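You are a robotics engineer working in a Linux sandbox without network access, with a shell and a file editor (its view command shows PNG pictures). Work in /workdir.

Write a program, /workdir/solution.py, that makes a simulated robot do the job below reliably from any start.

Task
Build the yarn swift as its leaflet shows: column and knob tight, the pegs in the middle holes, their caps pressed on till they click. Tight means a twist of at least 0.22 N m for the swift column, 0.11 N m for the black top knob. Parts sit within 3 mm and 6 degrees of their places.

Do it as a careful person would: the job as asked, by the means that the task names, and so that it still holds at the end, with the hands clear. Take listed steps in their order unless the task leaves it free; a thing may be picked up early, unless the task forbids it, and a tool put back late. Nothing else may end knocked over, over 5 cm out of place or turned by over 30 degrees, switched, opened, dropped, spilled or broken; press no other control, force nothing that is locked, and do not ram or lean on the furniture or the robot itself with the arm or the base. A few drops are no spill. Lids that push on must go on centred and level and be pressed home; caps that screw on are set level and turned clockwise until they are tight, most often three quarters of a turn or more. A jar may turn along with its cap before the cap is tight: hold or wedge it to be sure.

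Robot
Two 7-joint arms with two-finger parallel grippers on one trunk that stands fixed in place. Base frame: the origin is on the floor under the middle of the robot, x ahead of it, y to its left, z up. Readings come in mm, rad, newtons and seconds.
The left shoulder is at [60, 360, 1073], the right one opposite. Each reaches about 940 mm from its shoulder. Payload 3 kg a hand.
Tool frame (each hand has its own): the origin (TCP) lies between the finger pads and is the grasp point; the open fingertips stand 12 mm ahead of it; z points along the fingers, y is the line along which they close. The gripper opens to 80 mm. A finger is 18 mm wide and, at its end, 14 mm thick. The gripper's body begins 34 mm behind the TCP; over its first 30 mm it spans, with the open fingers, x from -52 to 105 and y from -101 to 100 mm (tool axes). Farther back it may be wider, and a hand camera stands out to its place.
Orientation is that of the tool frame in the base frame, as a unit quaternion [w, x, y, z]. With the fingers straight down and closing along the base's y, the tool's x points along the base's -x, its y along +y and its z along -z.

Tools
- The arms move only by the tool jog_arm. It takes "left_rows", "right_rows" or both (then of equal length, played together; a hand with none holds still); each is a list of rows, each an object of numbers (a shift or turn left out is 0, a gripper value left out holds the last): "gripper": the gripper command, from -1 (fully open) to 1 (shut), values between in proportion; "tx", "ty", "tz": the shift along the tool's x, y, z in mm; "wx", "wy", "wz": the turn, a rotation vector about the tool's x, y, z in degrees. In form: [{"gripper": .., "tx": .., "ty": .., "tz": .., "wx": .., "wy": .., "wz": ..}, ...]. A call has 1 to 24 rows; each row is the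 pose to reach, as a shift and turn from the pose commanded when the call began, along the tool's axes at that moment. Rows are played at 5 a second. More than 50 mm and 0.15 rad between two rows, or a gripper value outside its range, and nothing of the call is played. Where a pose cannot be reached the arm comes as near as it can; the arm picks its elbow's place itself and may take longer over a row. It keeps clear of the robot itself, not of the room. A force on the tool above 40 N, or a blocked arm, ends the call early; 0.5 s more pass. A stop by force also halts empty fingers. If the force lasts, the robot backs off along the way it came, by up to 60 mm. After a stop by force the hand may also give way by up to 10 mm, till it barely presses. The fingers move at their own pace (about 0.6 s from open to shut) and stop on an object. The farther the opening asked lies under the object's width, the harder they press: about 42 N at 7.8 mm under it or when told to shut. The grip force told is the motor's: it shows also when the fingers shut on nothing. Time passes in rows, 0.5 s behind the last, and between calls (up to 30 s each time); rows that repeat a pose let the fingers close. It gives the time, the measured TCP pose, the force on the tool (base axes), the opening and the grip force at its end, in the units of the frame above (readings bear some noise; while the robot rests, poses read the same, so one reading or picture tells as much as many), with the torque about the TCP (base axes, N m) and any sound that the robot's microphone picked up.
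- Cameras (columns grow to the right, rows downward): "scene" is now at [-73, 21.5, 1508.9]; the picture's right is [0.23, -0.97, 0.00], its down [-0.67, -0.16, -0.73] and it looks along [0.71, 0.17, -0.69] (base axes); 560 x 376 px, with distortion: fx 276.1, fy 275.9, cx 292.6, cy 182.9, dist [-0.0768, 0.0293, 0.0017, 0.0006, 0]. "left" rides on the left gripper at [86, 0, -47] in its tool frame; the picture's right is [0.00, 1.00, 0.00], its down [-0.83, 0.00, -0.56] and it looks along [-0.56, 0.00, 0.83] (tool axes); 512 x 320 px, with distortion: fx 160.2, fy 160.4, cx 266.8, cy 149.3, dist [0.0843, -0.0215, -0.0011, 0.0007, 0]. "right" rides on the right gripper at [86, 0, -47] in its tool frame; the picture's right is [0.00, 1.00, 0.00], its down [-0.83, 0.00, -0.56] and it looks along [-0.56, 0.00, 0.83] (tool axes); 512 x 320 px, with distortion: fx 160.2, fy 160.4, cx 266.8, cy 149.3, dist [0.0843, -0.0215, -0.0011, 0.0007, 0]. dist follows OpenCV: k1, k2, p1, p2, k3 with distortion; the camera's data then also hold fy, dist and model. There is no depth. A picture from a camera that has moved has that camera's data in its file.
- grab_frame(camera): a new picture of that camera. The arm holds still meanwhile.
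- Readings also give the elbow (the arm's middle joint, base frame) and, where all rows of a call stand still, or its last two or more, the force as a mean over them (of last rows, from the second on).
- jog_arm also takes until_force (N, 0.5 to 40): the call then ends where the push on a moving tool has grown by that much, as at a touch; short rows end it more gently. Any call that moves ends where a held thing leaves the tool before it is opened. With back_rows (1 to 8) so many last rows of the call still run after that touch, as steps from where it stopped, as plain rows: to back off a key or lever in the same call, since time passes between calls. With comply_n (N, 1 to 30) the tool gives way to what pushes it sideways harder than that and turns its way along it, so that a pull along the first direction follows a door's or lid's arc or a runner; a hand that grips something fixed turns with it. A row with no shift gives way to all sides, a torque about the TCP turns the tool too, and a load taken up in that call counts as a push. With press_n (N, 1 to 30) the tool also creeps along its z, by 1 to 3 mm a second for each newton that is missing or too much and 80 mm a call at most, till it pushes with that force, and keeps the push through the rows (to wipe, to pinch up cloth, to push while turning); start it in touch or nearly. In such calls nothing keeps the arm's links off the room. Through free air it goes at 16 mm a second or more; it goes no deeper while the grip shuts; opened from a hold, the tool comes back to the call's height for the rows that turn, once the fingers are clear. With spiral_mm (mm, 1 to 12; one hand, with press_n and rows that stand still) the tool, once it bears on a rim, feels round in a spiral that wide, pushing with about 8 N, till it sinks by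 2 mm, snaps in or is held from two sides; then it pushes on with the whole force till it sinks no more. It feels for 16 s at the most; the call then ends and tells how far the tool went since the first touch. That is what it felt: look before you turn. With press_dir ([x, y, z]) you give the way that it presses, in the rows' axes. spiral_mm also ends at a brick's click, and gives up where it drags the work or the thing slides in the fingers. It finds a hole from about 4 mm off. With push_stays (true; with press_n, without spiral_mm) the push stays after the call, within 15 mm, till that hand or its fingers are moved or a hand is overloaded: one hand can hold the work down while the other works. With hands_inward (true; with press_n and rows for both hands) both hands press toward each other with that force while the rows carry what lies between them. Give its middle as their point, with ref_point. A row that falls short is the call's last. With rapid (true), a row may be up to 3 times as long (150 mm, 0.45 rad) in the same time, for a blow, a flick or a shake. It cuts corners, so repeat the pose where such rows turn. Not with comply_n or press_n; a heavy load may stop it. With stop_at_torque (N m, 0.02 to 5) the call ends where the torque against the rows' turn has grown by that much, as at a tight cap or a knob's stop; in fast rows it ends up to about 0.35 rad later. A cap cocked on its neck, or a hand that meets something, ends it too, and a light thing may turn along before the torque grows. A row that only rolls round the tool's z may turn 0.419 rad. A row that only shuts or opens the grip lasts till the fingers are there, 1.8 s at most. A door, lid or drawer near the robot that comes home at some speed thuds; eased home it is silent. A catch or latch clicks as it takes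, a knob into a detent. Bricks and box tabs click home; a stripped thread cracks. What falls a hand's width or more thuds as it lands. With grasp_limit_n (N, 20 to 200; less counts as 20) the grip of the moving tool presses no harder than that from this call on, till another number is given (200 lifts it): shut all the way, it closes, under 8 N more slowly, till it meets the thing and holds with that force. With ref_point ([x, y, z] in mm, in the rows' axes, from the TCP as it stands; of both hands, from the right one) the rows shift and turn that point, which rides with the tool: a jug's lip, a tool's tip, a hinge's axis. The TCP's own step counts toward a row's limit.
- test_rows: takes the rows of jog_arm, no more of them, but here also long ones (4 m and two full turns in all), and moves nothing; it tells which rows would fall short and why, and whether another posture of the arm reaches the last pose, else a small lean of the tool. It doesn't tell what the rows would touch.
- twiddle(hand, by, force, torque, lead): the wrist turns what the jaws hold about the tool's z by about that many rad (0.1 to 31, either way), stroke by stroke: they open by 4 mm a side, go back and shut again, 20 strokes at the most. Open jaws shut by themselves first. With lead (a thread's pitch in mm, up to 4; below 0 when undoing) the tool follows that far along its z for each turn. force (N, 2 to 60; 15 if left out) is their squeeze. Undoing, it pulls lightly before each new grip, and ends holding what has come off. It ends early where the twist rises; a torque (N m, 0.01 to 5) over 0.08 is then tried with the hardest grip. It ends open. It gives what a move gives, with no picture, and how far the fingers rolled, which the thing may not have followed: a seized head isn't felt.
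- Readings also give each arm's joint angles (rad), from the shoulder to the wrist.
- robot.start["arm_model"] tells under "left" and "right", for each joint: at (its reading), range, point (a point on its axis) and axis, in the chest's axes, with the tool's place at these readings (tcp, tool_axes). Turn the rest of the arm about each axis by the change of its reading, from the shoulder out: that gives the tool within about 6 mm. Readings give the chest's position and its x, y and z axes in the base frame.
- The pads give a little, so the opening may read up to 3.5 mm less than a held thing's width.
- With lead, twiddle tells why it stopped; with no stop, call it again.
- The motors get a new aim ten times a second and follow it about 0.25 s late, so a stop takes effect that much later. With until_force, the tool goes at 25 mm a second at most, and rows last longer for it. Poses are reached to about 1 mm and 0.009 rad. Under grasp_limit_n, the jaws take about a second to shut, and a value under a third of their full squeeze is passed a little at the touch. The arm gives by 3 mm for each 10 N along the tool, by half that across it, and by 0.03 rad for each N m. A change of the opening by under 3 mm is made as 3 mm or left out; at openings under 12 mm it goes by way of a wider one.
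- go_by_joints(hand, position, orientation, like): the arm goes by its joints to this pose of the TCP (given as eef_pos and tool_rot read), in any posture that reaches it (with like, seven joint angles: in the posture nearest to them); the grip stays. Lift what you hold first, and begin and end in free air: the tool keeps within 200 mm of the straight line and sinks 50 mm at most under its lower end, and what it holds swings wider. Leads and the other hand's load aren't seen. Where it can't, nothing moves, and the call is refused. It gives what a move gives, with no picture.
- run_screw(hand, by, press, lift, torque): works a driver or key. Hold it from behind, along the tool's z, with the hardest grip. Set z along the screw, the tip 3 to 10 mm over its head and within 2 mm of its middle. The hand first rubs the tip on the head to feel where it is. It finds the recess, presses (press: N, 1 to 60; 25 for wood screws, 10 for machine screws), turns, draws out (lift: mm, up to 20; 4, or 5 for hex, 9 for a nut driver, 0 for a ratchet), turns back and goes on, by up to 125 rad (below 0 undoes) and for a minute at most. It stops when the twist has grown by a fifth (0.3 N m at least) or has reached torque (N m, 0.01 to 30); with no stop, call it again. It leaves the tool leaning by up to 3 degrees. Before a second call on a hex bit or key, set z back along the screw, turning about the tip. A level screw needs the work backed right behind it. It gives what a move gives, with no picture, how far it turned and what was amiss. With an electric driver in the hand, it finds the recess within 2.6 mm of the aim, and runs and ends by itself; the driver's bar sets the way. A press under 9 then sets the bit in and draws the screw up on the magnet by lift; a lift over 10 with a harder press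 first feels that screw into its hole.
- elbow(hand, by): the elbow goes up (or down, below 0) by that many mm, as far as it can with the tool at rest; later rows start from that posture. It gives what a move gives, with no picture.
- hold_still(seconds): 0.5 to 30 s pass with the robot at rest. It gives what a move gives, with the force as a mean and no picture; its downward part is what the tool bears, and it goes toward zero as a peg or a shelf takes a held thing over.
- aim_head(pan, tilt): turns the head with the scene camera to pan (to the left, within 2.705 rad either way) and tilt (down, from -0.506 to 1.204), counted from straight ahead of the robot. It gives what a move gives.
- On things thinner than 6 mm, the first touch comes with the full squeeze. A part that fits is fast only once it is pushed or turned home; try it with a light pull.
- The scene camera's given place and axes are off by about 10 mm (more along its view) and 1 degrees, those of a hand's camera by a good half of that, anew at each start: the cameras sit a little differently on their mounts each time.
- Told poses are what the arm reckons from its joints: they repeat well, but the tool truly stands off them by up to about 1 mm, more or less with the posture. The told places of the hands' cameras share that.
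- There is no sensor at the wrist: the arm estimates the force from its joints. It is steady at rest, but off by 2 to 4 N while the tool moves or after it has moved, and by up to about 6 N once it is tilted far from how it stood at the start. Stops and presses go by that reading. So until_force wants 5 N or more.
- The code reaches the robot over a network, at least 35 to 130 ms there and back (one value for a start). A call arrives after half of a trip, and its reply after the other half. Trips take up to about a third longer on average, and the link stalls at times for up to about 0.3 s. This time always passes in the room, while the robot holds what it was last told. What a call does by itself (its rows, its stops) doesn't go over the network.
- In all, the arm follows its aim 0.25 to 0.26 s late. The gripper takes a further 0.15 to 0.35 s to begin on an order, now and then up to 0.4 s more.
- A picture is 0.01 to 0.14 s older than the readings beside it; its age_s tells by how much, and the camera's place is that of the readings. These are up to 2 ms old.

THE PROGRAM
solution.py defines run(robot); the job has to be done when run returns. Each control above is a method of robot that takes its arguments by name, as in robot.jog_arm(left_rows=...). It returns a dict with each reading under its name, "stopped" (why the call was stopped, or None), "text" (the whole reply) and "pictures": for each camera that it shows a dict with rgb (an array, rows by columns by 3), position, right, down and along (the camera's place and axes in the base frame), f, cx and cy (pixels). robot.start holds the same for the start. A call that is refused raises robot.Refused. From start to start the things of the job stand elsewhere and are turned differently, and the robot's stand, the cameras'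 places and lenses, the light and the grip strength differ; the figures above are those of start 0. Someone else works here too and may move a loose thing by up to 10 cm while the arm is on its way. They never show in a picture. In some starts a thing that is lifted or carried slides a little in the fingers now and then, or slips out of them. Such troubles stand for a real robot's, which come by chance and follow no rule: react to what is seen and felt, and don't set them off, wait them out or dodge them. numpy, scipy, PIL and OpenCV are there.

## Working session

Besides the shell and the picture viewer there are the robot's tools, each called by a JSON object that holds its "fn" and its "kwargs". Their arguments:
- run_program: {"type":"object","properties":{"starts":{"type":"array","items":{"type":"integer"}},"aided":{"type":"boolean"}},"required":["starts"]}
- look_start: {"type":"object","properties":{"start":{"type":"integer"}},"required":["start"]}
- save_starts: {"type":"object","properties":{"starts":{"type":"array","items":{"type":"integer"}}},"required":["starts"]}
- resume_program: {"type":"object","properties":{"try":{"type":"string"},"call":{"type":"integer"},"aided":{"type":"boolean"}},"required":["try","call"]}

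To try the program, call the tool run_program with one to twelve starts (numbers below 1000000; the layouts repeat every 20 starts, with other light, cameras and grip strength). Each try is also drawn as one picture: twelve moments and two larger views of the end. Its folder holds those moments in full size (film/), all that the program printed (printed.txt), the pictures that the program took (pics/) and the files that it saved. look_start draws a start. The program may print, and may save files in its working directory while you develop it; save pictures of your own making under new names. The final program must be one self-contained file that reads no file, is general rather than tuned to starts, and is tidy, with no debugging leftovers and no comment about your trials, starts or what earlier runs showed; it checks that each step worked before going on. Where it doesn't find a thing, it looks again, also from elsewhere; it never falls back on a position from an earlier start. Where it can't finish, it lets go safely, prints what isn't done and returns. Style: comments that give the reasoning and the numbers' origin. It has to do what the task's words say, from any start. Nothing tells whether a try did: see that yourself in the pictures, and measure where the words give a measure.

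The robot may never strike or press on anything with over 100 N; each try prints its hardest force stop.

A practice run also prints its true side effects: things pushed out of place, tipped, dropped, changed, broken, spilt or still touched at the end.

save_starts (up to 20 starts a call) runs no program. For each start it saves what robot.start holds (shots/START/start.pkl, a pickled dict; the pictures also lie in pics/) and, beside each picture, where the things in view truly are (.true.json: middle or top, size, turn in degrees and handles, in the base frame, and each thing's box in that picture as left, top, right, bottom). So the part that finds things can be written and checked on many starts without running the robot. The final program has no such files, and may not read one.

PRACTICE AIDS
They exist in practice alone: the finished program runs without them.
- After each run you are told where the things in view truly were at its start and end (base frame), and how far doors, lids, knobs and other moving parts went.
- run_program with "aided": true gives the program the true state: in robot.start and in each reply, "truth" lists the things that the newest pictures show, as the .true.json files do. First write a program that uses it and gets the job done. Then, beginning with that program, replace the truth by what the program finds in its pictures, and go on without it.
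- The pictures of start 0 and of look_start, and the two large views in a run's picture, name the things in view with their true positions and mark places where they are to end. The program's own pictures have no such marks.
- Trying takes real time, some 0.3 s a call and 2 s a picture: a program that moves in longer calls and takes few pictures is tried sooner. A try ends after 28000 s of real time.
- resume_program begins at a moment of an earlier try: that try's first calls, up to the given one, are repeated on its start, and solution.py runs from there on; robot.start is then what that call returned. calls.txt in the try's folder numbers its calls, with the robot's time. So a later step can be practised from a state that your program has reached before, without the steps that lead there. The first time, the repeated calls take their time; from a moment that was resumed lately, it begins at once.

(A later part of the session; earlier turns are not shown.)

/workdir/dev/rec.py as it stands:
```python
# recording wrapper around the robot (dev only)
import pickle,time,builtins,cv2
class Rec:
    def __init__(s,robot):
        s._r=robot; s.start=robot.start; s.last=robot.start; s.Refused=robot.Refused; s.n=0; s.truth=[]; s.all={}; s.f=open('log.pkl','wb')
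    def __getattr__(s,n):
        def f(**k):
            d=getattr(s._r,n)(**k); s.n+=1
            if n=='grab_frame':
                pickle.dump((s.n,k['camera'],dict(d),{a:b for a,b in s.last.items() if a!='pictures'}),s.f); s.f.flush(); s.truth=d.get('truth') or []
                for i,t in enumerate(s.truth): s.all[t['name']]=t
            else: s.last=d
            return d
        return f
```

```bash
cd /workdir; cat src/l_skills.py src/j_swift.py
```

```text
# ---------------------------------------------------------------------------- handling parts

HIGH = 135.0       # an empty hand looks round from here, over any part that stands on the bench
HOVER = 14.0       # over a part's first contact; this clears the spindle's thread, 9 long
BLOCKED = 1.3      # the arm gives 0.3 mm per N, so this lag behind the aim means about 4 N
TOUCH = 12.0       # N, well over the 6 N by which the arm's force reading can be off
# Heights over its seat where a part first meets the swift and where the fingers have it in.
# The arms rock 8 mm down under a peg or cap, so those show a miss only when taken deeper.
ENTRIES = {STUDDED_FOOT: (0, 0), CROSS_FOOT: (23, 9.5), COLUMN: (12, 5), RING: (31, 0.5),
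           PALE_ARM: (25, 0.5), DARK_ARM: (20, 11), WASHER: (5, 0.5), KNOB: (9, 6),
           PEG: (12, -1), CAP: (8, -4)}
CIRCLES = [[radius * heading(k * math.pi / 4) for k in range(10)] for radius in (1, 1.7, 2.5)]
ASIDES = [(x, y, 0) for x, y in ((0, 0), (1.8, 0), (-1.8, 0), (0, 1.3), (0, -1.3), (3.5, 0),
                                 (-3.5, 0))]


class Changed(Trouble):
    """Things don't lie as was planned for, but it is known how they do."""


def holding(hand, part_pose, near):
    """The tool's pose that puts its load at a pose, as near to another as symmetry allows."""
    tool = part_pose @ inv(hand.load.pose)
    turn = yaw_and_lean(near)[0] - yaw_and_lean(tool)[0]
    if hand.load.kind.is_bar:
        turn = round(turn / math.pi) * math.pi
    return swung(tool, part_pose[:3, 3], turn)


def peg_slide(view, peg):
    """How far a held peg has slid down.  Its lower end hardly shows against the pale arm, but its
    side is plain up to the shoulder, 72.7 high: there the log brightness changes by 0.28 or more
    within a millimetre, and by under 0.14 on the way up."""
    eye = apply(inv(peg.pose), view.camera[:3, 3])
    arc = [7 * heading(math.atan2(eye[1], eye[0]) + a) for a in np.linspace(-0.6, 0.6, 13)]
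    heights = np.arange(view.tool[2, 3] - 20 - peg.place[2], 110, 0.25)
    uv, _ = view.project(apply(peg.pose, heights[:, None, None] * UP + arc))
    light = np.log(view.sample(uv) + 10).mean(-1)
    change = np.abs(np.median(light[4:] - light[:-4], axis=1))
    first = np.argmax(change > 0.2)
    return (72.7 - heights[first + 2 + change[first:first + 8].argmax()]) * (change.max() > 0.2)


class Handler(Survey):
    """Takes parts, moves them about the bench and sets them into their seats."""

    def __init__(self, robot):
        super().__init__(robot)
        self.swift = None
        self.forgotten = []    # things that are to be searched for, where they were last

    def loose(self):
        return [t for t in self.things if t.kind is not RACK and t not in self.swift.parts]

    def forget(self, thing):
        self.things.remove(thing)
        self.forgotten.append(Thing(thing.kind, thing.pose))
        thing.present = thing not in self.swift.parts

    def lost(self, thing):
        self.forget(thing)
        return Trouble(f"the {thing.kind.name} doesn't show where it should be")

    def fit_loose(self, views, thing, schedules):
        if thing.racked:
            pegs = [other for other in self.loose() if other.racked]
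            rack = [other for other in self.things if other.kind is RACK]
            best_fit(views, [rack + pegs] + [[peg] for peg in pegs], self.scene(),
                     [LYING_FLAT] + [PLAY[PEG]] * len(pegs), schedules)
        else:
            nudge(views, thing, self.scene(), LYING_FLAT, schedules)
        return Evidence(views, thing, self.scene())

    def refit(self, views, thing):
        """Corrects a loose thing's pose, or raises Trouble if it isn't there."""
        evidence = self.fit_loose(views, thing, (FROM_NEAR, FROM_AFAR, (16, 12, *FROM_AFAR)))
        if evidence.score < 0.15 and evidence.edges < 0.5:
            raise self.lost(thing)

    def refit_swift(self, views, *checked):
        """Corrects the swift's poses, and checks that it and these parts of it are there."""
        self.swift.fit(views, self.scene())
        found = {part: Evidence(views, part, self.scene()) for part in self.swift.built()}
        for part in checked:
            if found[part].denies():
                raise self.lost(part)
        if sum(evidence.seen * (evidence.edges - 0.3) for evidence in found.values()) < 0:
            raise Trouble("the swift doesn't show where it should be")

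    def look_round(self, hand, target):
        """A picture, and a check that the other loose parts in it still lie where they did."""
        views = [self.look(hand)]
        for thing in self.loose():
            trial = Thing(thing.kind, thing.pose)
            scene = [other for other in self.scene() if other is not thing]
            nudge(views, trial, scene, LYING_FLAT / 2, [(3, 2)])
            if thing is not target and Evidence(views, trial, scene).denies():
                raise self.lost(thing)
        return views

    def grasp(self, move):
        """Takes hold of the part of a move, looking twice on the way down."""
        hand, thing, kind, planned = move.hand, move.thing, move.thing.kind, move.start
        grip = inv(level_frame(thing, kind.grip_height)) @ planned
        hover = max(25, thing.top + 22 - planned[2, 3])
        self.go(hand, raised(planned, max(TABLE_Z + HIGH - planned[2, 3], hover + 20)),
                self.unseen_room(), move.opening)
        self.refit(self.look_round(hand, thing), thing)
        for last in (False, True):
            move.start = level_frame(thing, kind.grip_height) @ grip
            if apart(move.start, planned) > 3:
                raise Changed(f"the {kind.name} lies a little elsewhere")
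            if not last:
                hand.move(raised(move.start, hover), step=25)
                self.refit([self.look(hand)], thing)
        if not hand.glide(move.start, 5, until_force=TOUCH):
            raise Trouble(f"the fingers met something at the {kind.name}")
        hand.grip()
        if not hand.holds(kind):
            raise Trouble(f"the fingers closed to {hand.opening:.0f} mm on the {kind.name}")

    def take(self, move):
        hand, thing = move.hand, move.thing
        self.grasp(move)
        # The pads centre the part, and square it up unless it lies tilted by itself.
        held = thing.pose if thing.fallen else level_frame(thing, thing.kind.grip_height)
        in_hand = inv(move.start) @ held
        in_hand[:3, 3] = apply(inv(hand.pose), held[:3, 3]) * (1, 0, 1)
        hand.load = Thing(thing.kind, in_hand)
        self.things.remove(thing)
        self.look_at_load(hand, lifted=False)
        # Slowly at first: a peg has to come straight out of the rack.
        hand.move(raised(hand.aim, 20), step=7)

    def look_at_load(self, hand, lifted=True, shifts=True):
        """A picture, from which the load's pose in the fingers is corrected.  One camera hardly
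        tells a shift along the pads from a slide down them.  So the shift is first measured
        while the part's height is known, and later pictures are searched for a slide first."""
        kind = hand.load.kind
        hand.check_load()
        view = self.look(hand)
        load, known = view.load[0], view.load[0].pose
        group = [Thing(kind, flat(*view.tool[:2, 3], yaw_of(view.tool), view.tool[2, 3]), False),
                 load]
        turns = np.array([0.2, 1.5 if kind is PEG else 0.5, 0.5 * kind.is_bar]) * DEG
        if lifted and kind is PEG:
            load.pose = raised(known, -peg_slide(view, load))
        elif lifted:
            slid = max(view.tool[2, 3] - load.place[2] - kind.grip_height, 0)
            slides = np.arange(-slid, load.top + 12 - view.tool[2, 3], 2)
            best_fit([view], [group], self.scene(), [0.15, 0.3, 1, *turns], [(3, 2, 1.5)],
                     [{}] + [{load: raised(known, -slide)} for slide in slides])
        if abs(load.place[2] - known[2, 3]) < 1.5:
            load.pose = known
        if shifts:
            adjust([view], [group], self.scene(), [1 if lifted else 3, 0.3, 0.15, *turns])
        hand.load.pose = inv(view.tool) @ load.pose
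        return view

    def put_down(self, hand, thing):
        """Notes that the hand's load has become that thing."""
        hand.load, thing.present = None, True
        self.things.append(thing)

    def withdraw(self, hand, thing):
        """Lifts the open hand off a thing and looks back at it."""
        hand.move(drawn_in(hand, raised(hand.aim, max(35, thing.top + 22 - hand.aim[2, 3])), 1.0),
                  step=15)
        return [self.look(hand)]

    def set_down(self, move, anyhow=False):
        hand, target = move.hand, move.target
        self.go(hand, raised(holding(hand, target.pose @ move.release, move.end), 24), self.room())
        self.look_at_load(hand)
        end = holding(hand, target.pose @ move.release, move.end)
        if target.racked:
            self.feel_in(hand, raised(end, 12), [2.5, 5], CIRCLES)
        hand.glide(raised(end, 0.3), 4, until_force=TOUCH)
        if hand.pose[2, 3] > end[2, 3] + 4 and not anyhow:
            raise Trouble(f"the {target.kind.name} met something on its way down")
        hand.grip(move.opening)
        self.put_down(hand, target)
        return self.withdraw(hand, target)

    def carry(self, move):
        self.take(move)
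        views = self.set_down(move)
        if move.thing.fallen:
            self.forget(move.target)    # it may have toppled or rolled
        else:
            self.refit(views, move.target)

    def drag(self, move):
        hand, thing = move.hand, move.thing
        self.grasp(move)
        way = move.way()
        tools = raised(way @ inv(way[0]) @ move.start, 0.7)
        arrived = hand.play([*tools, tools[-1]])
        now = raised(hand.pose @ inv(move.start) @ way[0], -0.7)
        thing.pose = flat(*now[:2, 3], yaw_of(now))
        hand.grip(move.opening)
        if not arrived:
            raise Trouble(f"the {thing.kind.name} met something as it was dragged")
        hand.retreat(70)
        self.refit([self.look(hand)], thing)

    def line_up(self, hand, seat, near):
        """Brings the load over its seat.  Returns the tool's pose at their first contact.  The
        load hides much of the seat, so that is seen from the side first; the last picture shows
        both, so that the camera's and the arm's own errors cancel."""
        def contact():
            entry = apply(seat.pose, (0, 0, ENTRIES[seat.kind][0]))
            return holding(hand, flat(*entry[:2], yaw_of(seat.pose), entry[2]), near)

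        room = self.room()
        sides = raised(contact(), HOVER + 20) @ np.array([pose((0, y, 0)) for y in (50, -50, 0)])
        clear = room.clear(hand, sides, hand.opening, 3.0, 5.0, hand.load_points())
        self.go(hand, sides[clear | [False, False, True]][0], room)
        views = [self.look_at_load(hand)]
        self.refit_swift(views)
        hand.move(raised(contact(), HOVER + 20), raised(contact(), HOVER), step=15)
        views.append(self.look_at_load(hand, shifts=False))    # the seat's edges would mislead
        self.refit_swift(views)
        if tilt_of(seat.pose) > 7 * DEG:
            raise Trouble(f"the seat of the {seat.kind.name} leans")
        return contact()

    def feel_in(self, hand, contact, depths, searches):
        """Lowers the load past its first contact.  Where it bears on a rim, it is led round
        under that light push till it drops in.  Returns whether it got down."""
        hand.move(raised(contact, 2), step=5)
        for depth in depths:
            goal = raised(contact, -depth)
            hand.glide(goal, 1.5)
            for search in searches:
                if hand.lag() > BLOCKED:
                    hand.play([shifted(goal, shift) for shift in search] + [goal] * 2)
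            if hand.lag() > BLOCKED:
                return False
        return True

    def insert(self, hand, seat, near):
        """Sets the load into its seat, as far as the fingers take it.  A hole takes it from
        2 mm off; after a miss the aim is varied, first the way that the camera judges worst."""
        kind = seat.kind
        for aside in ASIDES:
            contact = self.line_up(hand, seat, near) @ pose(aside)
            # However the arms are rocked, the end is reckoned from the level swift.
            depth = (ENTRIES[kind][0] - ENTRIES[kind][1]
                     + seat.place[2] - TABLE_Z - SEATS[kind][0][2, 3])
            if kind in (PEG, CAP):
                down = self.feel_in(hand, contact, [depth - 1], [])    # circles would spin the arms
            else:
                down = self.feel_in(hand, contact, np.arange(2.5, min(depth + 1, 8), 2.5), CIRCLES)
            if down:
                hand.glide(raised(contact, -depth), 4, until_force=TOUCH)
            hand.check_load()
            if down and hand.pose[2, 3] < contact[2, 3] - depth + 2.5:
                return
            hand.move(raised(contact, HOVER), step=5)
        raise Trouble(f"the {kind.name} didn't go onto its seat")


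# ---------------------------------------------------------------------------- the swift

# What each part sits on, and how far it can shift and turn there: the holes and notches are
# about 0.8 wider than what goes in them, and the arms spin and rock on the ring.
BEARERS = {CROSS_FOOT: [STUDDED_FOOT], COLUMN: [STUDDED_FOOT], RING: [COLUMN], PALE_ARM: [COLUMN],
           DARK_ARM: [PALE_ARM], WASHER: [COLUMN], KNOB: [COLUMN], PEG: [PALE_ARM, DARK_ARM],
           CAP: [PEG]}
PLAY = {kind: np.array([0.3, 0.3, 0.2, 0, 0, 0]) for kind in ORDER} | {
    STUDDED_FOOT: np.array([4, 4, 0.3, 0, 0, 3 * DEG]),
    CROSS_FOOT: np.array([0.3, 0.3, 0.2, 0, 0, DEG]),
    PALE_ARM: np.array([0.3, 0.3, 0.3, DEG, DEG, 4 * DEG]),
    DARK_ARM: np.array([0.2, 0.2, 0.2, 0, 0.5 * DEG, DEG]),
    PEG: np.array([0.3, 0.3, 0.3, 2 * DEG, 2 * DEG, 0])}
# The threads' pitches, and the turns from where a part first rests on its thread to its seat.
THREADS = {COLUMN: (1.25, 4.0), KNOB: (1.0, 6.0)}


class Swift:
    """All seats of the swift, filled or not, each riding on the part that bears it."""

    def __init__(self, site):
        self.site, self.parts = site, seats_at(site)
        self.foot, self.bearer, self.offset = self.parts[0], {}, {}
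        for part in self.parts[1:]:
            offsets = {other: apply(inv(other.pose), part.place) for other in self.parts
                       if other.kind in BEARERS[part.kind]}
            bearer = min(offsets, key=lambda other: np.abs(offsets[other][:2]) @ (1, 2))
            self.bearer[part], self.offset[part] = bearer, offsets[bearer]
        self.rise = {kind: math.prod(thread) for kind, thread in THREADS.items()}    # left to screw
        self.leaning = []    # pegs that the last fit saw wedged in their holes

    def part(self, kind):
        return next(part for part in self.parts if part.kind is kind)

    def built(self):
        return [part for part in self.parts if part.present]

    def empty_seats(self):
        return [part for part in self.parts if not part.present]

    def with_riders(self, part):
        return [part] + [rider for other in self.parts if self.bearer.get(other) is part
                         for rider in self.with_riders(other)]

    def outermost(self):
        """The parts that nothing holds down yet."""
        built = self.built()
        return [part for part in built if part.kind in (PEG, built[-1].kind)
                and not any(rider.present for rider in self.with_riders(part)[1:])]

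    def poses_if(self, part, new_pose):
        """Where a part and its riders would be if it moved."""
        change = new_pose @ inv(part.pose)
        return {rider: change @ rider.pose for rider in self.with_riders(part)}

    def settle(self):
        """Puts each part upright in the middle of its play; only turns are kept."""
        base = self.foot.pose if self.foot.present else self.site
        put(self.poses_if(self.foot, flat(*base[:2, 3], yaw_of(base))))
        for part, bearer in self.bearer.items():
            offset = self.offset[part] + part.present * self.rise.get(part.kind, 0) * UP
            turn = rot(UP * yaw_of(inv(bearer.pose) @ part.pose))
            put(self.poses_if(part, bearer.pose @ pose(offset, turn)))

    def likeliest_turn(self, views, scene, bars, movers, most):
        """The poses of some parts after that turn about the column, of up to so many degrees,
        which lays the bars best on their colours."""
        known, rated = {part: part.pose for part in movers}, []
        for angle in np.arange(-most, most + 1, 3) * DEG:
            poses = {part: swung(m, self.foot.place, angle) for part, m in known.items()}
            put(poses)
            rated.append((sum(tint(views, bar, scene) for bar in bars) - 0.1 * abs(angle), poses))
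        put(known)
        return max(rated, key=lambda item: item[0])[1]

    def fit(self, views, scene):
        """Corrects all poses.  Feet or arms that the pictures hardly bear out have probably
        turned, and such a peg probably leans."""
        def doubted(part, least=0.42):
            return Evidence(views, part, scene).denies(least)

        self.settle()
        built, schedules = self.built(), (FROM_NEAR, FROM_AFAR)
        groups, play = [self.with_riders(p) for p in built], [PLAY[p.kind] for p in built]
        best_fit(views, groups, scene, play, schedules)
        feet, arms = self.parts[:2], [self.part(PALE_ARM), self.part(DARK_ARM)]
        for bars, movers, most in ((feet, feet, 45), (arms, self.with_riders(arms[0]), 180)):
            bars = [bar for bar in bars if bar.present]
            if any(map(doubted, bars)):
                turned = self.likeliest_turn(views, scene, bars, movers, most)
                best_fit(views, groups, scene, play, schedules, ({}, turned))
        pegs = [part for part in built if part.kind is PEG]
        for peg in pegs:
            if doubted(peg, 0.5):
                # A peg pivots in the mouth of its hole, 12 over its bottom, and rises as it leans.
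                leans = [pose(12 * UP, rot(lean * DEG * heading(way))) @ pose((lean / 3 - 12) * UP)
                         for lean in (7, 14) for way in YAWS[::3]]
                best_fit(views, [self.with_riders(peg)], scene, PLAY[PEG] * (3, 3, 5, 2, 2, 0),
                         [FROM_NEAR], [{}] + [self.poses_if(peg, peg.pose @ m) for m in leans])
        self.leaning = [peg for peg in pegs if tilt_of(peg.pose) > 5 * DEG
                        and Evidence(views, peg, scene).edges > 0.4]

    def askew(self):
        """How far the arms are turned: while parts are still to come, from where room was
        planned for them, and in the end from lying along the feet."""
        wanted = self.site if self.empty_seats() else self.foot.pose
        return wrap(yaw_of(self.part(PALE_ARM).pose) - yaw_of(wanted), math.pi / 2)
```

```bash
cd /workdir; cat src/m_build.py src/f_find.py
```

```text
# ---------------------------------------------------------------------------- the leaflet's steps

STROKE = 270 * DEG     # what is left of the last joint's range with room to spare at both ends
WIDE = 44.0            # an opening that clears the column's and the knob's rims by 5 a side
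RIM_HEIGHT = 52.0      # here the palm is 6 short of pressing on the spindle: 80 + 6 - 34


class Fitter(Handler):
    """Mounts the parts, and presses and screws them home."""

    def __init__(self, robot):
        super().__init__(robot)
        self.unfinished = []    # parts that are on the swift but not yet home

    def reach_for(self, poses, opening, *left_out, cost=0.0):
        """A hand that can take one of these poses, and the best one for it."""
        room = self.room(*left_out)
        for hand in self.busy_first():
            goal = room.best(hand, poses, opening, cost)
            if goal is not None:
                return hand, goal
        raise Trouble(f"no hand can get at the {left_out[0].kind.name}")

    def come_over(self, hand, goal, opening):
        """Brings the open hand to 24 mm over a pose at the swift."""
        goal = raised(goal, 24)
        if apart(hand.aim, goal) < 4:
            hand.move(raised(hand.aim, goal[2, 3] - hand.aim[2, 3]), step=10)
            if abs(hand.opening - opening) > 2:
                hand.grip(opening)
            hand.roll_to(goal)
        else:
            self.go(hand, goal, self.room(), opening)

    def sweep(self, hand, part, height):
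        """The longest clockwise turn that the hand can make over a part: its first pose and its
        angle."""
        poses = flat(*part.place[:2], 0, part.place[2]) @ TURNS @ tool_pose((0, 0, height), 0)
        poses = poses[np.argsort(-hand.side * hand.posture(poses).roll)]
        good = self.room(part).clear(hand, poses, WIDE)
        runs = [list(run) for ok, run in itertools.groupby(range(len(poses)), good.take) if ok]
        run = max(runs, key=len, default=[])
        if len(run) < 5:
            raise Trouble(f"there is no room to turn the {part.kind.name}")
        return poses[run[0]], min((len(run) - 1) * YAWS[1], STROKE)

    def wind_back(self, hand, part, height):
        """Brings the open fingers round a threaded part for a new stroke; returns its angle."""
        start, angle = self.sweep(hand, part, height)
        self.come_over(hand, start, WIDE)
        self.refit_swift([self.look(hand)])
        hand.move(shifted(start, (part.place - start[:3, 3]) * (1, 1, 0)), step=8)
        return angle

    def clutch(self, hand, part, width, limit):
        hand.grip(limit=limit)
        if not -4 < hand.opening - width < 2:
            raise Trouble(f"the fingers closed to {hand.opening:.0f} mm on the {part.kind.name}")

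    def run_down(self, hand, part, angle):
        """One stroke that screws the held part on, but leaves the last quarter turn."""
        pitch = THREADS[part.kind][0]
        advance = min(pitch * angle / math.tau, self.swift.rise[part.kind] - pitch / 4)
        self.swift.rise[part.kind] -= advance
        self.swift.settle()
        # A push of about 8 N makes the thread take, and keeps the feet from turning along.
        hand.glide(raised(hand.aim, -2.5), 2.5)
        hand.roll(math.tau * advance / pitch, advance)
        hand.grip(WIDE)

    def tighten_column(self, hand, column):
        """One stroke; returns whether the column is tight.  The bare feet would turn along too
        soon, so the palm presses on the spindle while the fingers hold the column's rim.  They
        slip on it at 0.23 to 0.37 N m, by the grip's strength, which spares the thread.  With
        its bias taken off, the arm's reading is good to 0.07 N m and tells that from free play."""
        angle, step, count = self.wind_back(hand, column, RIM_HEIGHT), 2 * DEG, 24
        if not hand.press(29, 10):
            raise Trouble("the palm doesn't meet the column's spindle")
        self.clutch(hand, column, 34, 35)
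        hand.roll(angle - count * step, step=0.2)
        twist = hand.mean_twist(step, count)
        hand.grip(WIDE)
        hand.move(raised(hand.aim, 20), step=5)
        hand.roll(-count * step)
        twist -= hand.mean_twist(step, count)
        print(f"The column takes a twist of {twist:.2f} N m.")
        return twist > 0.15

    def tighten_knob(self, hand, knob):
        """One stroke; returns whether the knob is tight.  It is turned by small steps till the
        feet follow, which takes about 0.27 N m through both threads."""
        def followed(views):
            self.refit_swift(views)
            return yaw_of(inv(self.swift.foot.pose) @ before) > 2.5 * DEG

        angle, step = self.wind_back(hand, knob, KNOB.grip_height), 8 * DEG
        before = self.swift.foot.pose
        self.clutch(hand, knob, KNOB.grip_width, 30)
        for _ in range(int(angle / step)):
            hand.roll(step, THREADS[KNOB][0] * step / math.tau)
            if followed([self.look(hand)]):
                break
        hand.grip(WIDE)
        return followed(self.withdraw(hand, knob))

    def screw_home(self, part):
        kind = part.kind
        hand, _ = self.reach_for(part.pose @ grips(kind), WIDE, part)
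        while self.swift.rise[kind] > 0.3 * THREADS[kind][0]:
            angle = self.wind_back(hand, part, kind.grip_height)
            self.clutch(hand, part, kind.grip_width, 20)
            self.run_down(hand, part, angle)
        self.swift.rise[kind] = 0.0
        self.swift.settle()
        tighten = self.tighten_column if kind is COLUMN else self.tighten_knob
        if not any(tighten(hand, part) for _ in range(6)):
            raise Trouble(f"the {kind.name} doesn't get tight")

    def presses_flush(self, bar):
        """The wide open fingers, one on each half of a bar, push it level and down, and shift it
        to and fro if it catches.  Returns whether it got flush."""
        poses = bar.pose @ TURNS[6::12] @ tool_pose((0, 0, bar.kind.size[2] + 13), 0)
        hand, flush = self.reach_for(poses, 80, bar)
        self.come_over(hand, flush, 80)
        for _ in range(4):
            hand.glide(raised(flush, -4.5), 3, until_force=TOUCH)
            if hand.pose[2, 3] < flush[2, 3] + 0.5:
                return True
            caught = raised(flush, hand.pose[2, 3] - 4 - flush[2, 3])
            hand.play([caught @ pose((0, y, 0)) for y in (0, 2, 2, -2, -2, 0, 0)])
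        return False

    def lower_anew(self, bar):
        """A bar that has rolled onto one edge of the notch only wedges under a push.  The fingers
        shut on what stands out of it, which levels it, lift it free and let it down again."""
        poses = bar.pose @ TURNS[::12] @ tool_pose((0, 0, bar.kind.size[2] + 13), 0)
        opening = bar.kind.grip_width + 16
        hand, low = self.reach_for(poses, opening, bar)
        self.come_over(hand, low, opening)
        hand.glide(low, 5, until_force=TOUCH)
        hand.grip()
        if hand.holds(bar.kind):
            hand.move(raised(low, 7), step=3)
            self.feel_in(hand, raised(low, 5), [2.5, 5], CIRCLES)
        hand.grip(opening)

    def lap_home(self, bar):
        """A lapping bar is let go half way down, and may catch there."""
        for _ in range(3):
            if self.presses_flush(bar):
                return
            self.lower_anew(bar)
        raise Trouble(f"the {bar.kind.name} doesn't go flush")

    def click_on(self, hand, cap):
        """Pushes the held cap down till it snaps, at 14 to 18 N.  The arms rock down by 9 mm
        under that and must be level again when the fingers open, or the peg is thrown up."""
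        hand.press(26, 12)
        self.swift.settle()
        rest = holding(hand, cap.pose, hand.aim)
        hand.glide(raised(rest, min(hand.pose[2, 3] + 9 - rest[2, 3], 0)), 2)

    def press_cap(self, cap):
        """Presses a cap that hasn't clicked with the shut fingers' tips."""
        self.swift.settle()
        poses = cap.pose @ TURNS @ tool_pose((0, 0, CAP.size[2] + 12 + 10), 0)
        hand, over = self.reach_for(poses, 0, cap)
        self.come_over(hand, over, 0)
        hand.move(over, step=8)
        pressed = hand.press(27, 10 + 14)
        hand.glide(raised(over, 2), 1.5)
        if not pressed:
            raise Trouble("the fingers found nothing to press at a cap")

    def swing_back(self, hand):
        """Turns the arms back into place by the peg or cap that the hand holds."""
        askew, centre = self.swift.askew(), self.swift.foot.place
        angles = np.linspace(0, -askew, 2 + int(abs(askew) / (2 * DEG)))
        way = [pose(swung(hand.aim, centre, angle)[:3, 3], hand.aim[:3, :3]) for angle in angles]
        room = self.room(*self.swift.built())
        if abs(askew) > 2 * DEG and room.clear(hand, np.array(way), hand.opening + 16).all():
            hand.move(*way[1:])
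            arm = self.swift.part(PALE_ARM)
            put(self.swift.poses_if(arm, swung(arm.pose, centre, -askew)))

    def set_straight(self, peg):
        """Shuts the fingers round where a peg should stand, which rights it if it is wedged, and
        turns the arms back by it."""
        lean, riders = unit(peg.pose[:3, 2] * (1, 1, 0)), self.swift.with_riders(peg)
        top = [part for part in riders if part.present][-1]
        self.swift.settle()
        poses = top.pose @ grips(top.kind)
        hand, goal = self.reach_for(poses, 76, *riders, cost=8 * np.abs(poses[:, :3, 0] @ lean))
        self.go(hand, raised(goal, 45), self.room(), 76)
        if not hand.glide(goal, 5, until_force=TOUCH):
            raise Trouble("the fingers met something at a peg")
        self.clutch(hand, top, top.kind.grip_width, 20)
        self.swing_back(hand)
        hand.grip(top.kind.grip_width + 16)

    def mount(self, move):
        hand, seat, kind = move.hand, move.target, move.thing.kind
        near, angle = self.sweep(hand, seat, kind.grip_height) if kind in THREADS else (move.end, 0)
        self.take(move)
        if kind is STUDDED_FOOT:
            return self.refit_swift(self.set_down(move), seat)
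        clicks = hand.clicks
        self.insert(hand, seat, near)
        if kind is CAP and hand.clicks == clicks:
            self.click_on(hand, seat)
        self.put_down(hand, seat)
        if kind in (CROSS_FOOT, DARK_ARM, *THREADS) or kind is CAP and hand.clicks == clicks:
            self.unfinished.append(seat)
        if kind in THREADS:
            self.swift.rise[kind] = math.prod(THREADS[kind])
            return self.run_down(hand, seat, angle)
        if kind in (PEG, CAP):
            self.swing_back(hand)
        hand.grip(move.opening)
        if seat not in self.unfinished:
            self.refit_swift(self.withdraw(hand, seat), seat)

    def finish(self, part):
        """Whatever it takes to get a part home that is on its seat."""
        work = {CROSS_FOOT: self.lap_home, DARK_ARM: self.lap_home, COLUMN: self.screw_home,
                KNOB: self.screw_home, PEG: self.set_straight, CAP: self.press_cap}.get(part.kind)
        if work and part.present:
            work(part)
            self.refit_swift(self.withdraw(self.busy, part), part)
        self.unfinished.remove(part)


# ---------------------------------------------------------------------------- finding the parts

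LYING_FLAT = np.array([6, 6, 0, 0, 0, 4 * DEG])   # the play of a thing on the bench
FROM_AFAR, FROM_NEAR = (8, 5, 3, 2, 1.5), (3, 3, 2, 1.5)    # search reaches of a fit, in pixels
MAP_STEP, MAP_EDGE = 3.0, 30.0


def leaflet_on(frame, lean):
    return Thing(LEAFLET, frame @ pose((LEAFLET_X + 1, sum(LEAFLET_Y) / 2, 0), rot((0, lean, 0))))


def overlaps(thing, other, depth=3.0):
    """Whether two things would stand in each other by more than that."""
    if abs(thing.place[2] - other.place[2]) > 30:
        return False
    points = apply(inv(other.pose) @ thing.pose, ground(thing.kind, 0, step=6))[:, :2]
    half = np.array(other.kind.size[:2]) / 2 - depth
    if other.kind.is_bar:
        return bool((np.abs(points) < half).all(1).any())
    return bool((np.linalg.norm(points, axis=1) < half[0]).any())


def colour_map(views, bench, colour, levels, known=()):
    """The mean likeness to a colour in the pictures, flattened onto planes at these heights.
    Known things of that colour are left out."""
    total = cover = 0.0
    for level, view in itertools.product(levels, views):
        grid = plane_grid(bench.frame, (-MAP_EDGE, TABLE_DEPTH + 10),
                          (-MAP_EDGE, TABLE_WIDTH + MAP_EDGE), MAP_STEP, level)
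        eye = view.camera[:3, 3]
        image, valid = view.rectify(grid, view.likeness(colour))
        valid[valid] = ~hidden_by(bench.leaflet, eye, grid[valid], 2.0)
        for thing in known:
            if thing.kind.colour == colour:
                lit = valid & (image > 0)
                image[lit] *= ~hidden_by(thing, eye, 2 * grid[lit] - eye, 2.0)
        weight = valid / dot(grid - eye, grid - eye)[..., 0]
        total, cover = total + weight * image, cover + weight
    return (total / (cover + 1e-6)).astype(np.float32)


def patches(mean, bench, length, width, count):
    """Poses on the bench where a colour map shows a patch of that size, the clearest first."""
    span = math.ceil((length / 2 + 12) / MAP_STEP)
    x, y = np.mgrid[-span:span + 1, -span:span + 1] * MAP_STEP
    yaws = np.arange(0, 180, 3) * DEG if length > width else [0.0]
    scores = []
    for yaw in yaws:
        c, s = math.cos(yaw), math.sin(yaw)
        beyond = (np.maximum(np.abs(c * x + s * y) - length / 2, np.abs(c * y - s * x) - width / 2)
                  if length > width else np.hypot(x, y) - width / 2)
        inner, outer = beyond < -1, (beyond > 2) & (beyond < 11)
        scores.append(cv2.filter2D(mean, -1, inner / inner.sum() - outer / outer.sum()))
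    score, yaw = np.max(scores, 0), np.take(yaws, np.argmax(scores, 0))
    score[:, int((TABLE_WIDTH + 12 + MAP_EDGE) / MAP_STEP):] = 0    # the neighbour's table
    peaks = np.argwhere((score == cv2.dilate(score, np.ones((9, 9)))) & (score > 0.04))
    return [bench.frame @ flat(*(MAP_STEP * np.array(peak) - MAP_EDGE), yaw[peak], 0)
            for peak in sorted(map(tuple, peaks), key=lambda peak: -score[peak])[:count]]


def guesses(views, bench, kind, count):
    """Places where a standing part's colour shows in its size and form."""
    levels = {COLUMN: (8, 22, 36), PEG: (35, 55, 75)}.get(kind, [0.8 * kind.size[2]])
    found = []
    for m in patches(colour_map(views, bench, kind.colour, levels), bench, *kind.size[:2], 200):
        guess = Thing(kind, m)
        if len(found) < count and not any(overlaps(guess, other, 6.0) for other in found):
            found.append(guess)
    return found


def nearest_views(views, thing, count=5):
    shown = [view for view in views if view.project(thing.place[None])[1][0]]
    return sorted(shown, key=lambda view: math.dist(view.camera[:3, 3], thing.place))[:count]


def find(views, bench, kinds, scene):
    """Looks for one part of each listed kind that stands free on the bench.  All guesses are
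    fitted and compete, so that a place goes to the kind that explains it best."""
    rated = []
    for kind in dict.fromkeys(kinds):
        for thing in guesses(views, bench, kind, kinds.count(kind) + (3 if kind.is_bar else 7)):
            if not any(overlaps(thing, other, 6.0) for other in scene):
                near = nearest_views(views, thing)
                adjust(near, [[thing]], scene, LYING_FLAT, reaches=FROM_AFAR)
                rated.append((Evidence(near, thing, scene), thing))
    found, wanted = [], list(kinds)
    for evidence, thing in sorted(rated, key=lambda item: -item[0].score):
        free = not any(overlaps(thing, other) for other in scene + found)
        if thing.kind in wanted and evidence.score > 0.25 and evidence.seen > 8 and free:
            wanted.remove(thing.kind)
            found.append(thing)
    return found


def find_rack(views, bench, scene):
    """The rack with its four pegs, or nothing.  The pegs hide much of it, so it is found by
    them: any two neighbours in the row leave three ways to place it."""
    tips = guesses(views, bench, PEG, 14)
    rated = []
    for a, b in itertools.combinations(tips, 2):
        step = b.place - a.place
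        if abs(np.linalg.norm(step) - RACK_PITCH) < 7:
            for middle in (a.place + k * step for k in (-0.5, 0.5, 1.5)):
                rack = Thing(RACK, flat(*middle[:2], math.atan2(step[1], step[0])))
                pegs = [Thing(PEG, rack.pose @ pose((x, 0, 6))) for x in RACK_HOLES]
                votes = sum(min(apart(peg.pose, tip.pose) for tip in tips) < 9 for peg in pegs)
                if (not any(overlaps(rack, other) for other in scene)
                        and all(apart(rack.pose, group[0].pose) > 9 for _, group in rated)):
                    rated.append((votes, [rack, *pegs]))
    best, best_score = [], 0.25
    for _, group in sorted(rated, key=lambda item: -item[0])[:4]:
        near = nearest_views(views, group[0], 7)
        adjust(near, [group], scene + group, LYING_FLAT, reaches=FROM_AFAR)
        score = min(Evidence(near, thing, scene + group).score for thing in group[1:])
        if score > best_score:
            best, best_score = group, score
    return best


def level_frame(thing, height):
    """A level frame on the point of a thing's axis at that height."""
    return flat(*apply(thing.pose, (0, 0, height))[:2], yaw_of(thing.pose), thing.place[2])


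def nudge(views, thing, scene, play=LYING_FLAT, schedules=(FROM_NEAR,)):
    """Fits a thing that can only have shifted and turned on what it lies on."""
    pivot = Thing(thing.kind, level_frame(thing, thing.kind.size[2] / 2), False)
    best_fit(views, [[pivot, thing]], scene, play, schedules)


def resting(kind, lean):
    """Pose of a part that leans so far, with its middle over the origin and touching the floor."""
    m = pose(rotation=rot((0, lean, 0)))
    middle, lowest = Thing(kind, m).middle, apply(m, kind.shape.points)[:, 2].min()
    return shifted(m, (-middle[0], 0, -lowest * (lean != 0)))


def fallen_guesses(views, bench, kind, scene):
    """Poses in which a dropped part may lie: on the bench, on a bar or on the swift's arms."""
    length, width, height = kind.size
    found = []
    for floor, count in ((0, 4), (22, 2), (88, 2)):
        def places(level, *size):
            mean = colour_map(views, bench, kind.colour, [floor + level], scene)
            return [raised(m, floor) for m in patches(mean, bench, *size, count)]

        if kind is PEG:
            found += [m @ flat(0, 0, yaw, 0) @ resting(kind, math.pi / 2)
                      for m in places(10, height, width) for yaw in (0, math.pi)]
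            found += places(40, width, width)[:2 * (floor == 0)]
            continue
        for m in places(min(0.8 * height, 25), length, width):
            found.append(m)
            if kind in (CAP, KNOB):
                found.append(m @ resting(kind, math.pi))
            if kind in (CAP, KNOB, COLUMN):
                # The column is found by its wooden end, 20 off its middle.
                side = shifted(resting(kind, math.pi / 2), (20 * (kind is COLUMN), 0, 0))
                found += [m @ flat(0, 0, yaw * DEG, 0) @ side for yaw in range(0, 360, 45)]
    return found


def find_fallen(views, bench, kind, scene, seats):
    """The likeliest pose of a part that may lie anyhow, and the evidence for it.  It may also
    have dropped onto one of its seats."""
    def fit(thing, play, reaches):
        near = nearest_views(views, thing)
        pivot = Thing(kind, flat(*thing.middle[:2], yaw_of(thing.pose), thing.middle[2]), False)
        adjust(near, [[pivot, thing]], scene, play, reaches=reaches)
        twin = any(other.kind is kind and math.dist(other.middle, thing.middle) < 11
                   for other in scene)
        evidence = Evidence(near, thing, scene)
        return (evidence.score + 0.5 * evidence.edges) * (not twin), thing, evidence

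    loose = np.array([6, 6, 3, 2 * DEG, 6 * DEG, 4 * DEG if kind.is_bar else 15 * DEG])
    rated = [fit(Thing(kind, m), loose, FROM_AFAR)
             for m in seats + fallen_guesses(views, bench, kind, scene)]
    rated = [fit(thing, 2 * loose, FROM_AFAR[1:])
             for _, thing, _ in sorted(rated, key=lambda item: -item[0])[:6]]
    return max(rated, key=lambda item: item[0], default=(0, None, None))[1:]


def tidy_pose(thing):
    """Rounds a fitted pose off to the plain way of lying that it is near to, if any."""
    kind, middle, lean, axis = thing.kind, thing.middle, tilt_of(thing.pose), thing.pose[:3, 2]
    yaw = yaw_of(thing.pose) if kind.is_bar else math.atan2(axis[1], axis[0])
    for plain, near in ((0, 2.5 if kind.is_bar else 14), (90, 7), (180, 20)):
        if abs(lean - plain * DEG) < near * DEG:
            lean = plain * DEG
    if lean == 0 or not kind.is_bar:
        m = flat(*middle[:2], yaw) @ resting(kind, lean)
        height = middle[2] - Thing(kind, m).middle[2]
        floor = min((0, 18, 20, 22, 88), key=lambda floor: abs(floor - height))
        thing.pose = raised(m, floor if abs(floor - height) < 3 else height)
```

```bash
cd /workdir; cat dev/drive.py dev/sum.sh dev/ed.py
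```

```text
# dev driver: runs the real Builder with logging, state dumps and truth comparisons
import resource,sys,os,time,pickle,traceback,io
sys.path.insert(0,'/workdir/dev')
from vt import *
import sol
from rec import Rec
from xlib import print
KINDS={k.name:k for k in [*KN.values(),RACK,LEAFLET,BENCH,UNSEEN]}
class P(pickle.Pickler):
    def persistent_id(s,o):
        if isinstance(o,Kind): return o.name
        if isinstance(o,Rec): return 'robot'
def dump(o,f): 
    with open(f,'wb') as h: P(h).dump(o)
def undump(f,r=None):
    class U(pickle.Unpickler):
        def persistent_load(s,i): return r if i=='robot' else KINDS[i]
    return U(open(f,'rb')).load()
def f1(v): return '['+' '.join('%.1f'%x for x in v)+']'
def truth_of(r,kind,place):
    T=[t for t in r.truth or [] if KN.get(t['name'].split()[0]) is kind]
    if not T: return None
    t=min(T,key=lambda t:math.dist(t['centre'][:2],place[:2]))
    return t
def cmp(r,th):
    t=truth_of(r,th.kind,th.place)
    if t is None: return th.kind.name[:5]+' -'
    c=apply(th.pose,(0,0,th.kind.size[2]/2))
    s='%s d%s'%(th.kind.name[:5],f1([c[0]-t['centre'][0],c[1]-t['centre'][1],th.place[2]-t['foot_top_z'][0]]))
    if th.kind.is_bar: s+=' y%.1f'%(wrap(yaw_of(th.pose)-t['yaw']*DEG,math.pi)/DEG)
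    if t['tilt'] or tilt_of(th.pose)>DEG: s+=' t%.0f/%s'%(tilt_of(th.pose)/DEG,t['tilt'])
    return s
def show(B,m):
    f=lambda p:'%d,%d'%tuple((inv(B.frame)@p)[:2,3])
    return '%s %s %s t%d %s>%s'%(m.hand.name[0],m.how,m.thing.kind.name,round(180-tilt_of(m.start)/DEG),f(m.thing.pose),f(m.target.pose))
def wrapm(cls,name,before=None,after=None):
    f=getattr(cls,name)
    def g(s,*a,**k):
        if before: before(s,*a,**k)
        out=f(s,*a,**k)
        if after: after(s,out,*a,**k)
        return out
    setattr(cls,name,g)
VERB=set()
def tilted(r): return [(t['name'],t['centre'],t['tilt']) for t in r.all.values() if t['tilt']>3]
def instrument(r):
    sol.print=print
    for n in ('mount','carry','drag'): wrapm(Builder,n,before=lambda s,m:print('#%d t=%.0f'%(r.n,r.last['time_s']),show(s.bench,m)))
    wrapm(Builder,'finish',before=lambda s,p:print('#%d t=%.0f finish'%(r.n,r.last['time_s']),p.kind.name))
    def sup(s,v,t):
        e=Evidence(v,t,s.scene()); return '%.2f*%.2f/%d'%(e.edges,e.colour,e.seen)
    wrapm(Builder,'refit',after=lambda s,o,v,t,*a:'fit' in VERB and print('   refit',cmp(r,t),sup(s,v,t)))
    wrapm(Builder,'refit_swift',after=lambda s,o,v,*k:'fit' in VERB and print('   swift',' '.join(cmp(r,t)+' '+sup(s,v,t) for t in (k or s.swift.built()[:1]+s.swift.built()[1:][-2:])),'LEANING' if s.swift.leaning else ''))
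    def lal(s,v,h,**k):
        t=v.load[0]; 'fit' in VERB and print('   load',cmp(r,t),'in hand',f1(h.load.pose[:3,3]),sup(s,[v],t))
    wrapm(Builder,'look_at_load',after=lal)
    def lu(s,c,h,seat,near):
        b=s.swift.bearer[seat]; v=Thing(h.load.kind,h.pose@h.load.pose)
        a,t=truth_of(r,v.kind,v.place),truth_of(r,(b if b.kind in(PEG,PALE_ARM,DARK_ARM,STUDDED_FOOT) and seat.kind is not DARK_ARM else s.swift.part(COLUMN)).kind,b.place)
        if a and t:
            goal=np.array(t['centre'][:2])
            if seat.kind is PEG:
                d=heading(t['yaw']*DEG)[:2]; goal=goal+115*d*np.sign(d@(seat.place[:2]-goal))
            e=np.r_[np.array(a['centre'][:2])+(c[:2,3]-h.pose[:2,3])-goal,0]
            print('   aim error (tool xy)',f1((e@c[:3,:3])[:2]),'tilts',a['tilt'],t['tilt'],'seat tilt %.1f'%(tilt_of(seat.pose)/DEG))
    wrapm(Builder,'line_up',after=lu)
    wrapm(Hand,'glide',after=lambda s,o,g,st,**k:'feel' in VERB and (s.load or s.opening<18 or s.lag()>1) and print('     glide z %.1f lag %.1f F%s op %.1f'%(s.pose[2,3]-745,s.lag(),f1(s.force),s.opening),(s.stopped or '')[:30]))
    wrapm(Builder,'feel_in',before=lambda s,*a:setattr(s,'_n',r.n),after=lambda s,o,h,c,d,se:print('   feel_in',o,'searches',r.n-s._n-1-len(d)))
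    wrapm(Hand,'mean_twist',after=lambda s,o,*a:print('     mean twist %.3f gf %.0f'%(o,r.last[s.name+'_grip_force'])))
    wrapm(Builder,'tighten_knob',before=lambda s,*a:setattr(s,'_n',r.n),after=lambda s,o,h,k:print('   knob',o,'steps',(r.n-s._n-10)//2,cmp(r,k),cmp(r,s.swift.foot),'feet %.1f askew %.1f'%(yaw_of(inv(s.swift.site)@s.swift.foot.pose)/DEG,s.swift.askew()/DEG)))
    wrapm(Hand,'press',after=lambda s,o,*a:print('     pressed',o,f1(s.force),'z %.1f'%(s.pose[2,3]-745),s.stopped or ''))
    def snd(s,o,*a,**k):
        L=[l for l in r.last['text'].split('\n') if 'heard' in l or 'left the' in l or 'slid' in l or 'slip' in l]
        if L or (s.stopped and 'as much as' not in s.stopped): print('     !#%d'%r.n,(s.stopped or '')[:90],[l[:40] for l in L],'z %.0f op %.1f'%(s.pose[2,3]-745,s.opening))
    wrapm(Hand,'send',after=snd)
    wrapm(Builder,'prepare',after=lambda B,o:print('prepared cpu %.0f'%time.process_time(),len(B.things),'things; site',f1([*(inv(B.bench.frame)@B.swift.site)[:2,3],yaw_of(inv(B.bench.frame)@B.swift.site)/DEG])))
    def sk(B,o,v,kind):
        t=B.things[-1]; print('   #%d seek'%r.n,kind.name,'->',len(B.things)>B._c and (cmp(r,t),f1(apply(inv(B.bench.frame),t.middle)),'fallen' if t.fallen else '',t in B.swift.parts,sup(B,nearest_views(v,t),t)))
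    wrapm(Builder,'seek',before=lambda B,*a:setattr(B,'_c',len(B.things)),after=sk)
    wrapm(Builder,'take_stock',after=lambda B,o:print('   #%d stock; missing'%r.n,[k.name for k in B.missing(KIT)],'| tilted:',tilted(r)))
    wrapm(Builder,'inspect',after=lambda B,o:print('   inspected askew %.1f'%(B.swift.askew()/DEG),[cmp(r,p) for p in B.swift.parts if p.kind is PEG]))
    step=Builder.step
    def st(B):
        dump((B,r.n),'state_%d.pkl'%r.n)
        try: step(B)
        except Exception as e:
            print('#%d TROUBLE'%r.n,repr(e)[:150],'@',[f.name for f in traceback.extract_tb(e.__traceback__) if f.name not in('g','st')][1:]); dump((B,r.n),'trouble_%d.pkl'%r.n)
            if not isinstance(e,Trouble): print(traceback.format_exc()[-900:])
            raise
    Builder.step=st
def dropper(r,drops):
    """opens the fingers in the middle of a loaded move; drops = list of (kind name, nth take of that kind, fraction)"""
    takes={}; wrapm(Builder,'take',after=lambda B,o,m:takes.__setitem__(m.thing.kind.name,takes.get(m.thing.kind.name,0)+1))
    send=Hand.send
    def s2(h,rows,**o):
        for d in drops:
            far=math.hypot(rows[-1].get('tx',0),rows[-1].get('ty',0))
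            if h.load and h.load.kind.name==d[0] and takes.get(d[0])==d[1] and far>55 and len(rows)>3:
                drops.remove(d); k=int(d[2]*(len(rows)-3)); rows=[dict(x) for x in rows[:k+4]]; rows[k]['gripper']=1-(h.load.kind.grip_width+8)/40
                send(h,rows,**o); print('   DROP',d,'z %.0f'%(h.pose[2,3]-745)); h.stopped='dropped for the test'; return
        send(h,rows,**o)
    Hand.send=s2
def drive(robot,verb=(),drops=None,troubles=6,until=None):
    r=Rec(robot); VERB.update(verb); instrument(r); sol.MOST_TROUBLES=troubles
    if drops: dropper(r,drops)
    if until:
        step=Builder.step
        def st(B):
            step(B); B.done=B.done or until(B)
        Builder.step=st
    try: sol.run(r)
    except Exception: print('#%d'%r.n,traceback.format_exc()[-600:])
    print('END #%d t=%.0f cpu %.0f mem %d'%(r.n,r.last['time_s'],time.process_time(),resource.getrusage(0).ru_maxrss//1024))
def resume(robot,state,verb=()):
    r=Rec(robot); VERB.update(verb); instrument(r); B,r.n=undump(state,r)
    for h in B.hands:
        aim=h.aim; h.read(robot.start)
        if h.error(aim)>15: h.aim=h.pose.copy()
    return r,B
def tru(r,h,*names):
    h.look()
    for t in r.truth:
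        if any(n in t['name'] for n in names): print('    T',t['name'],t['centre'],t['yaw'],t['tilt'],t['foot_top_z'])
for d in /workdir/runs/$1_start*; do echo "== ${d##*/}"; grep -E "TROUBLE|END|Error|DROP|Not done|is built|seek|${2:-xxxx}" $d/out.txt | cut -c1-${3:-170} | uniq | head -${4:-14}; done
def sub(p,*pairs):
    p='/workdir/src/'+p; s=open(p).read()
    for a,b in zip(pairs[::2],pairs[1::2]):
        assert s.count(a)==1,(p,a,s.count(a))
        s=s.replace(a,b)
    open(p,'w').write(s)
def between(p,start,end,new):
    p='/workdir/src/'+p; s=open(p).read(); a=s.index(start); b=s.index(end,a+1) if end else len(s)
    open(p,'w').write(s[:a]+new+s[b:])
```

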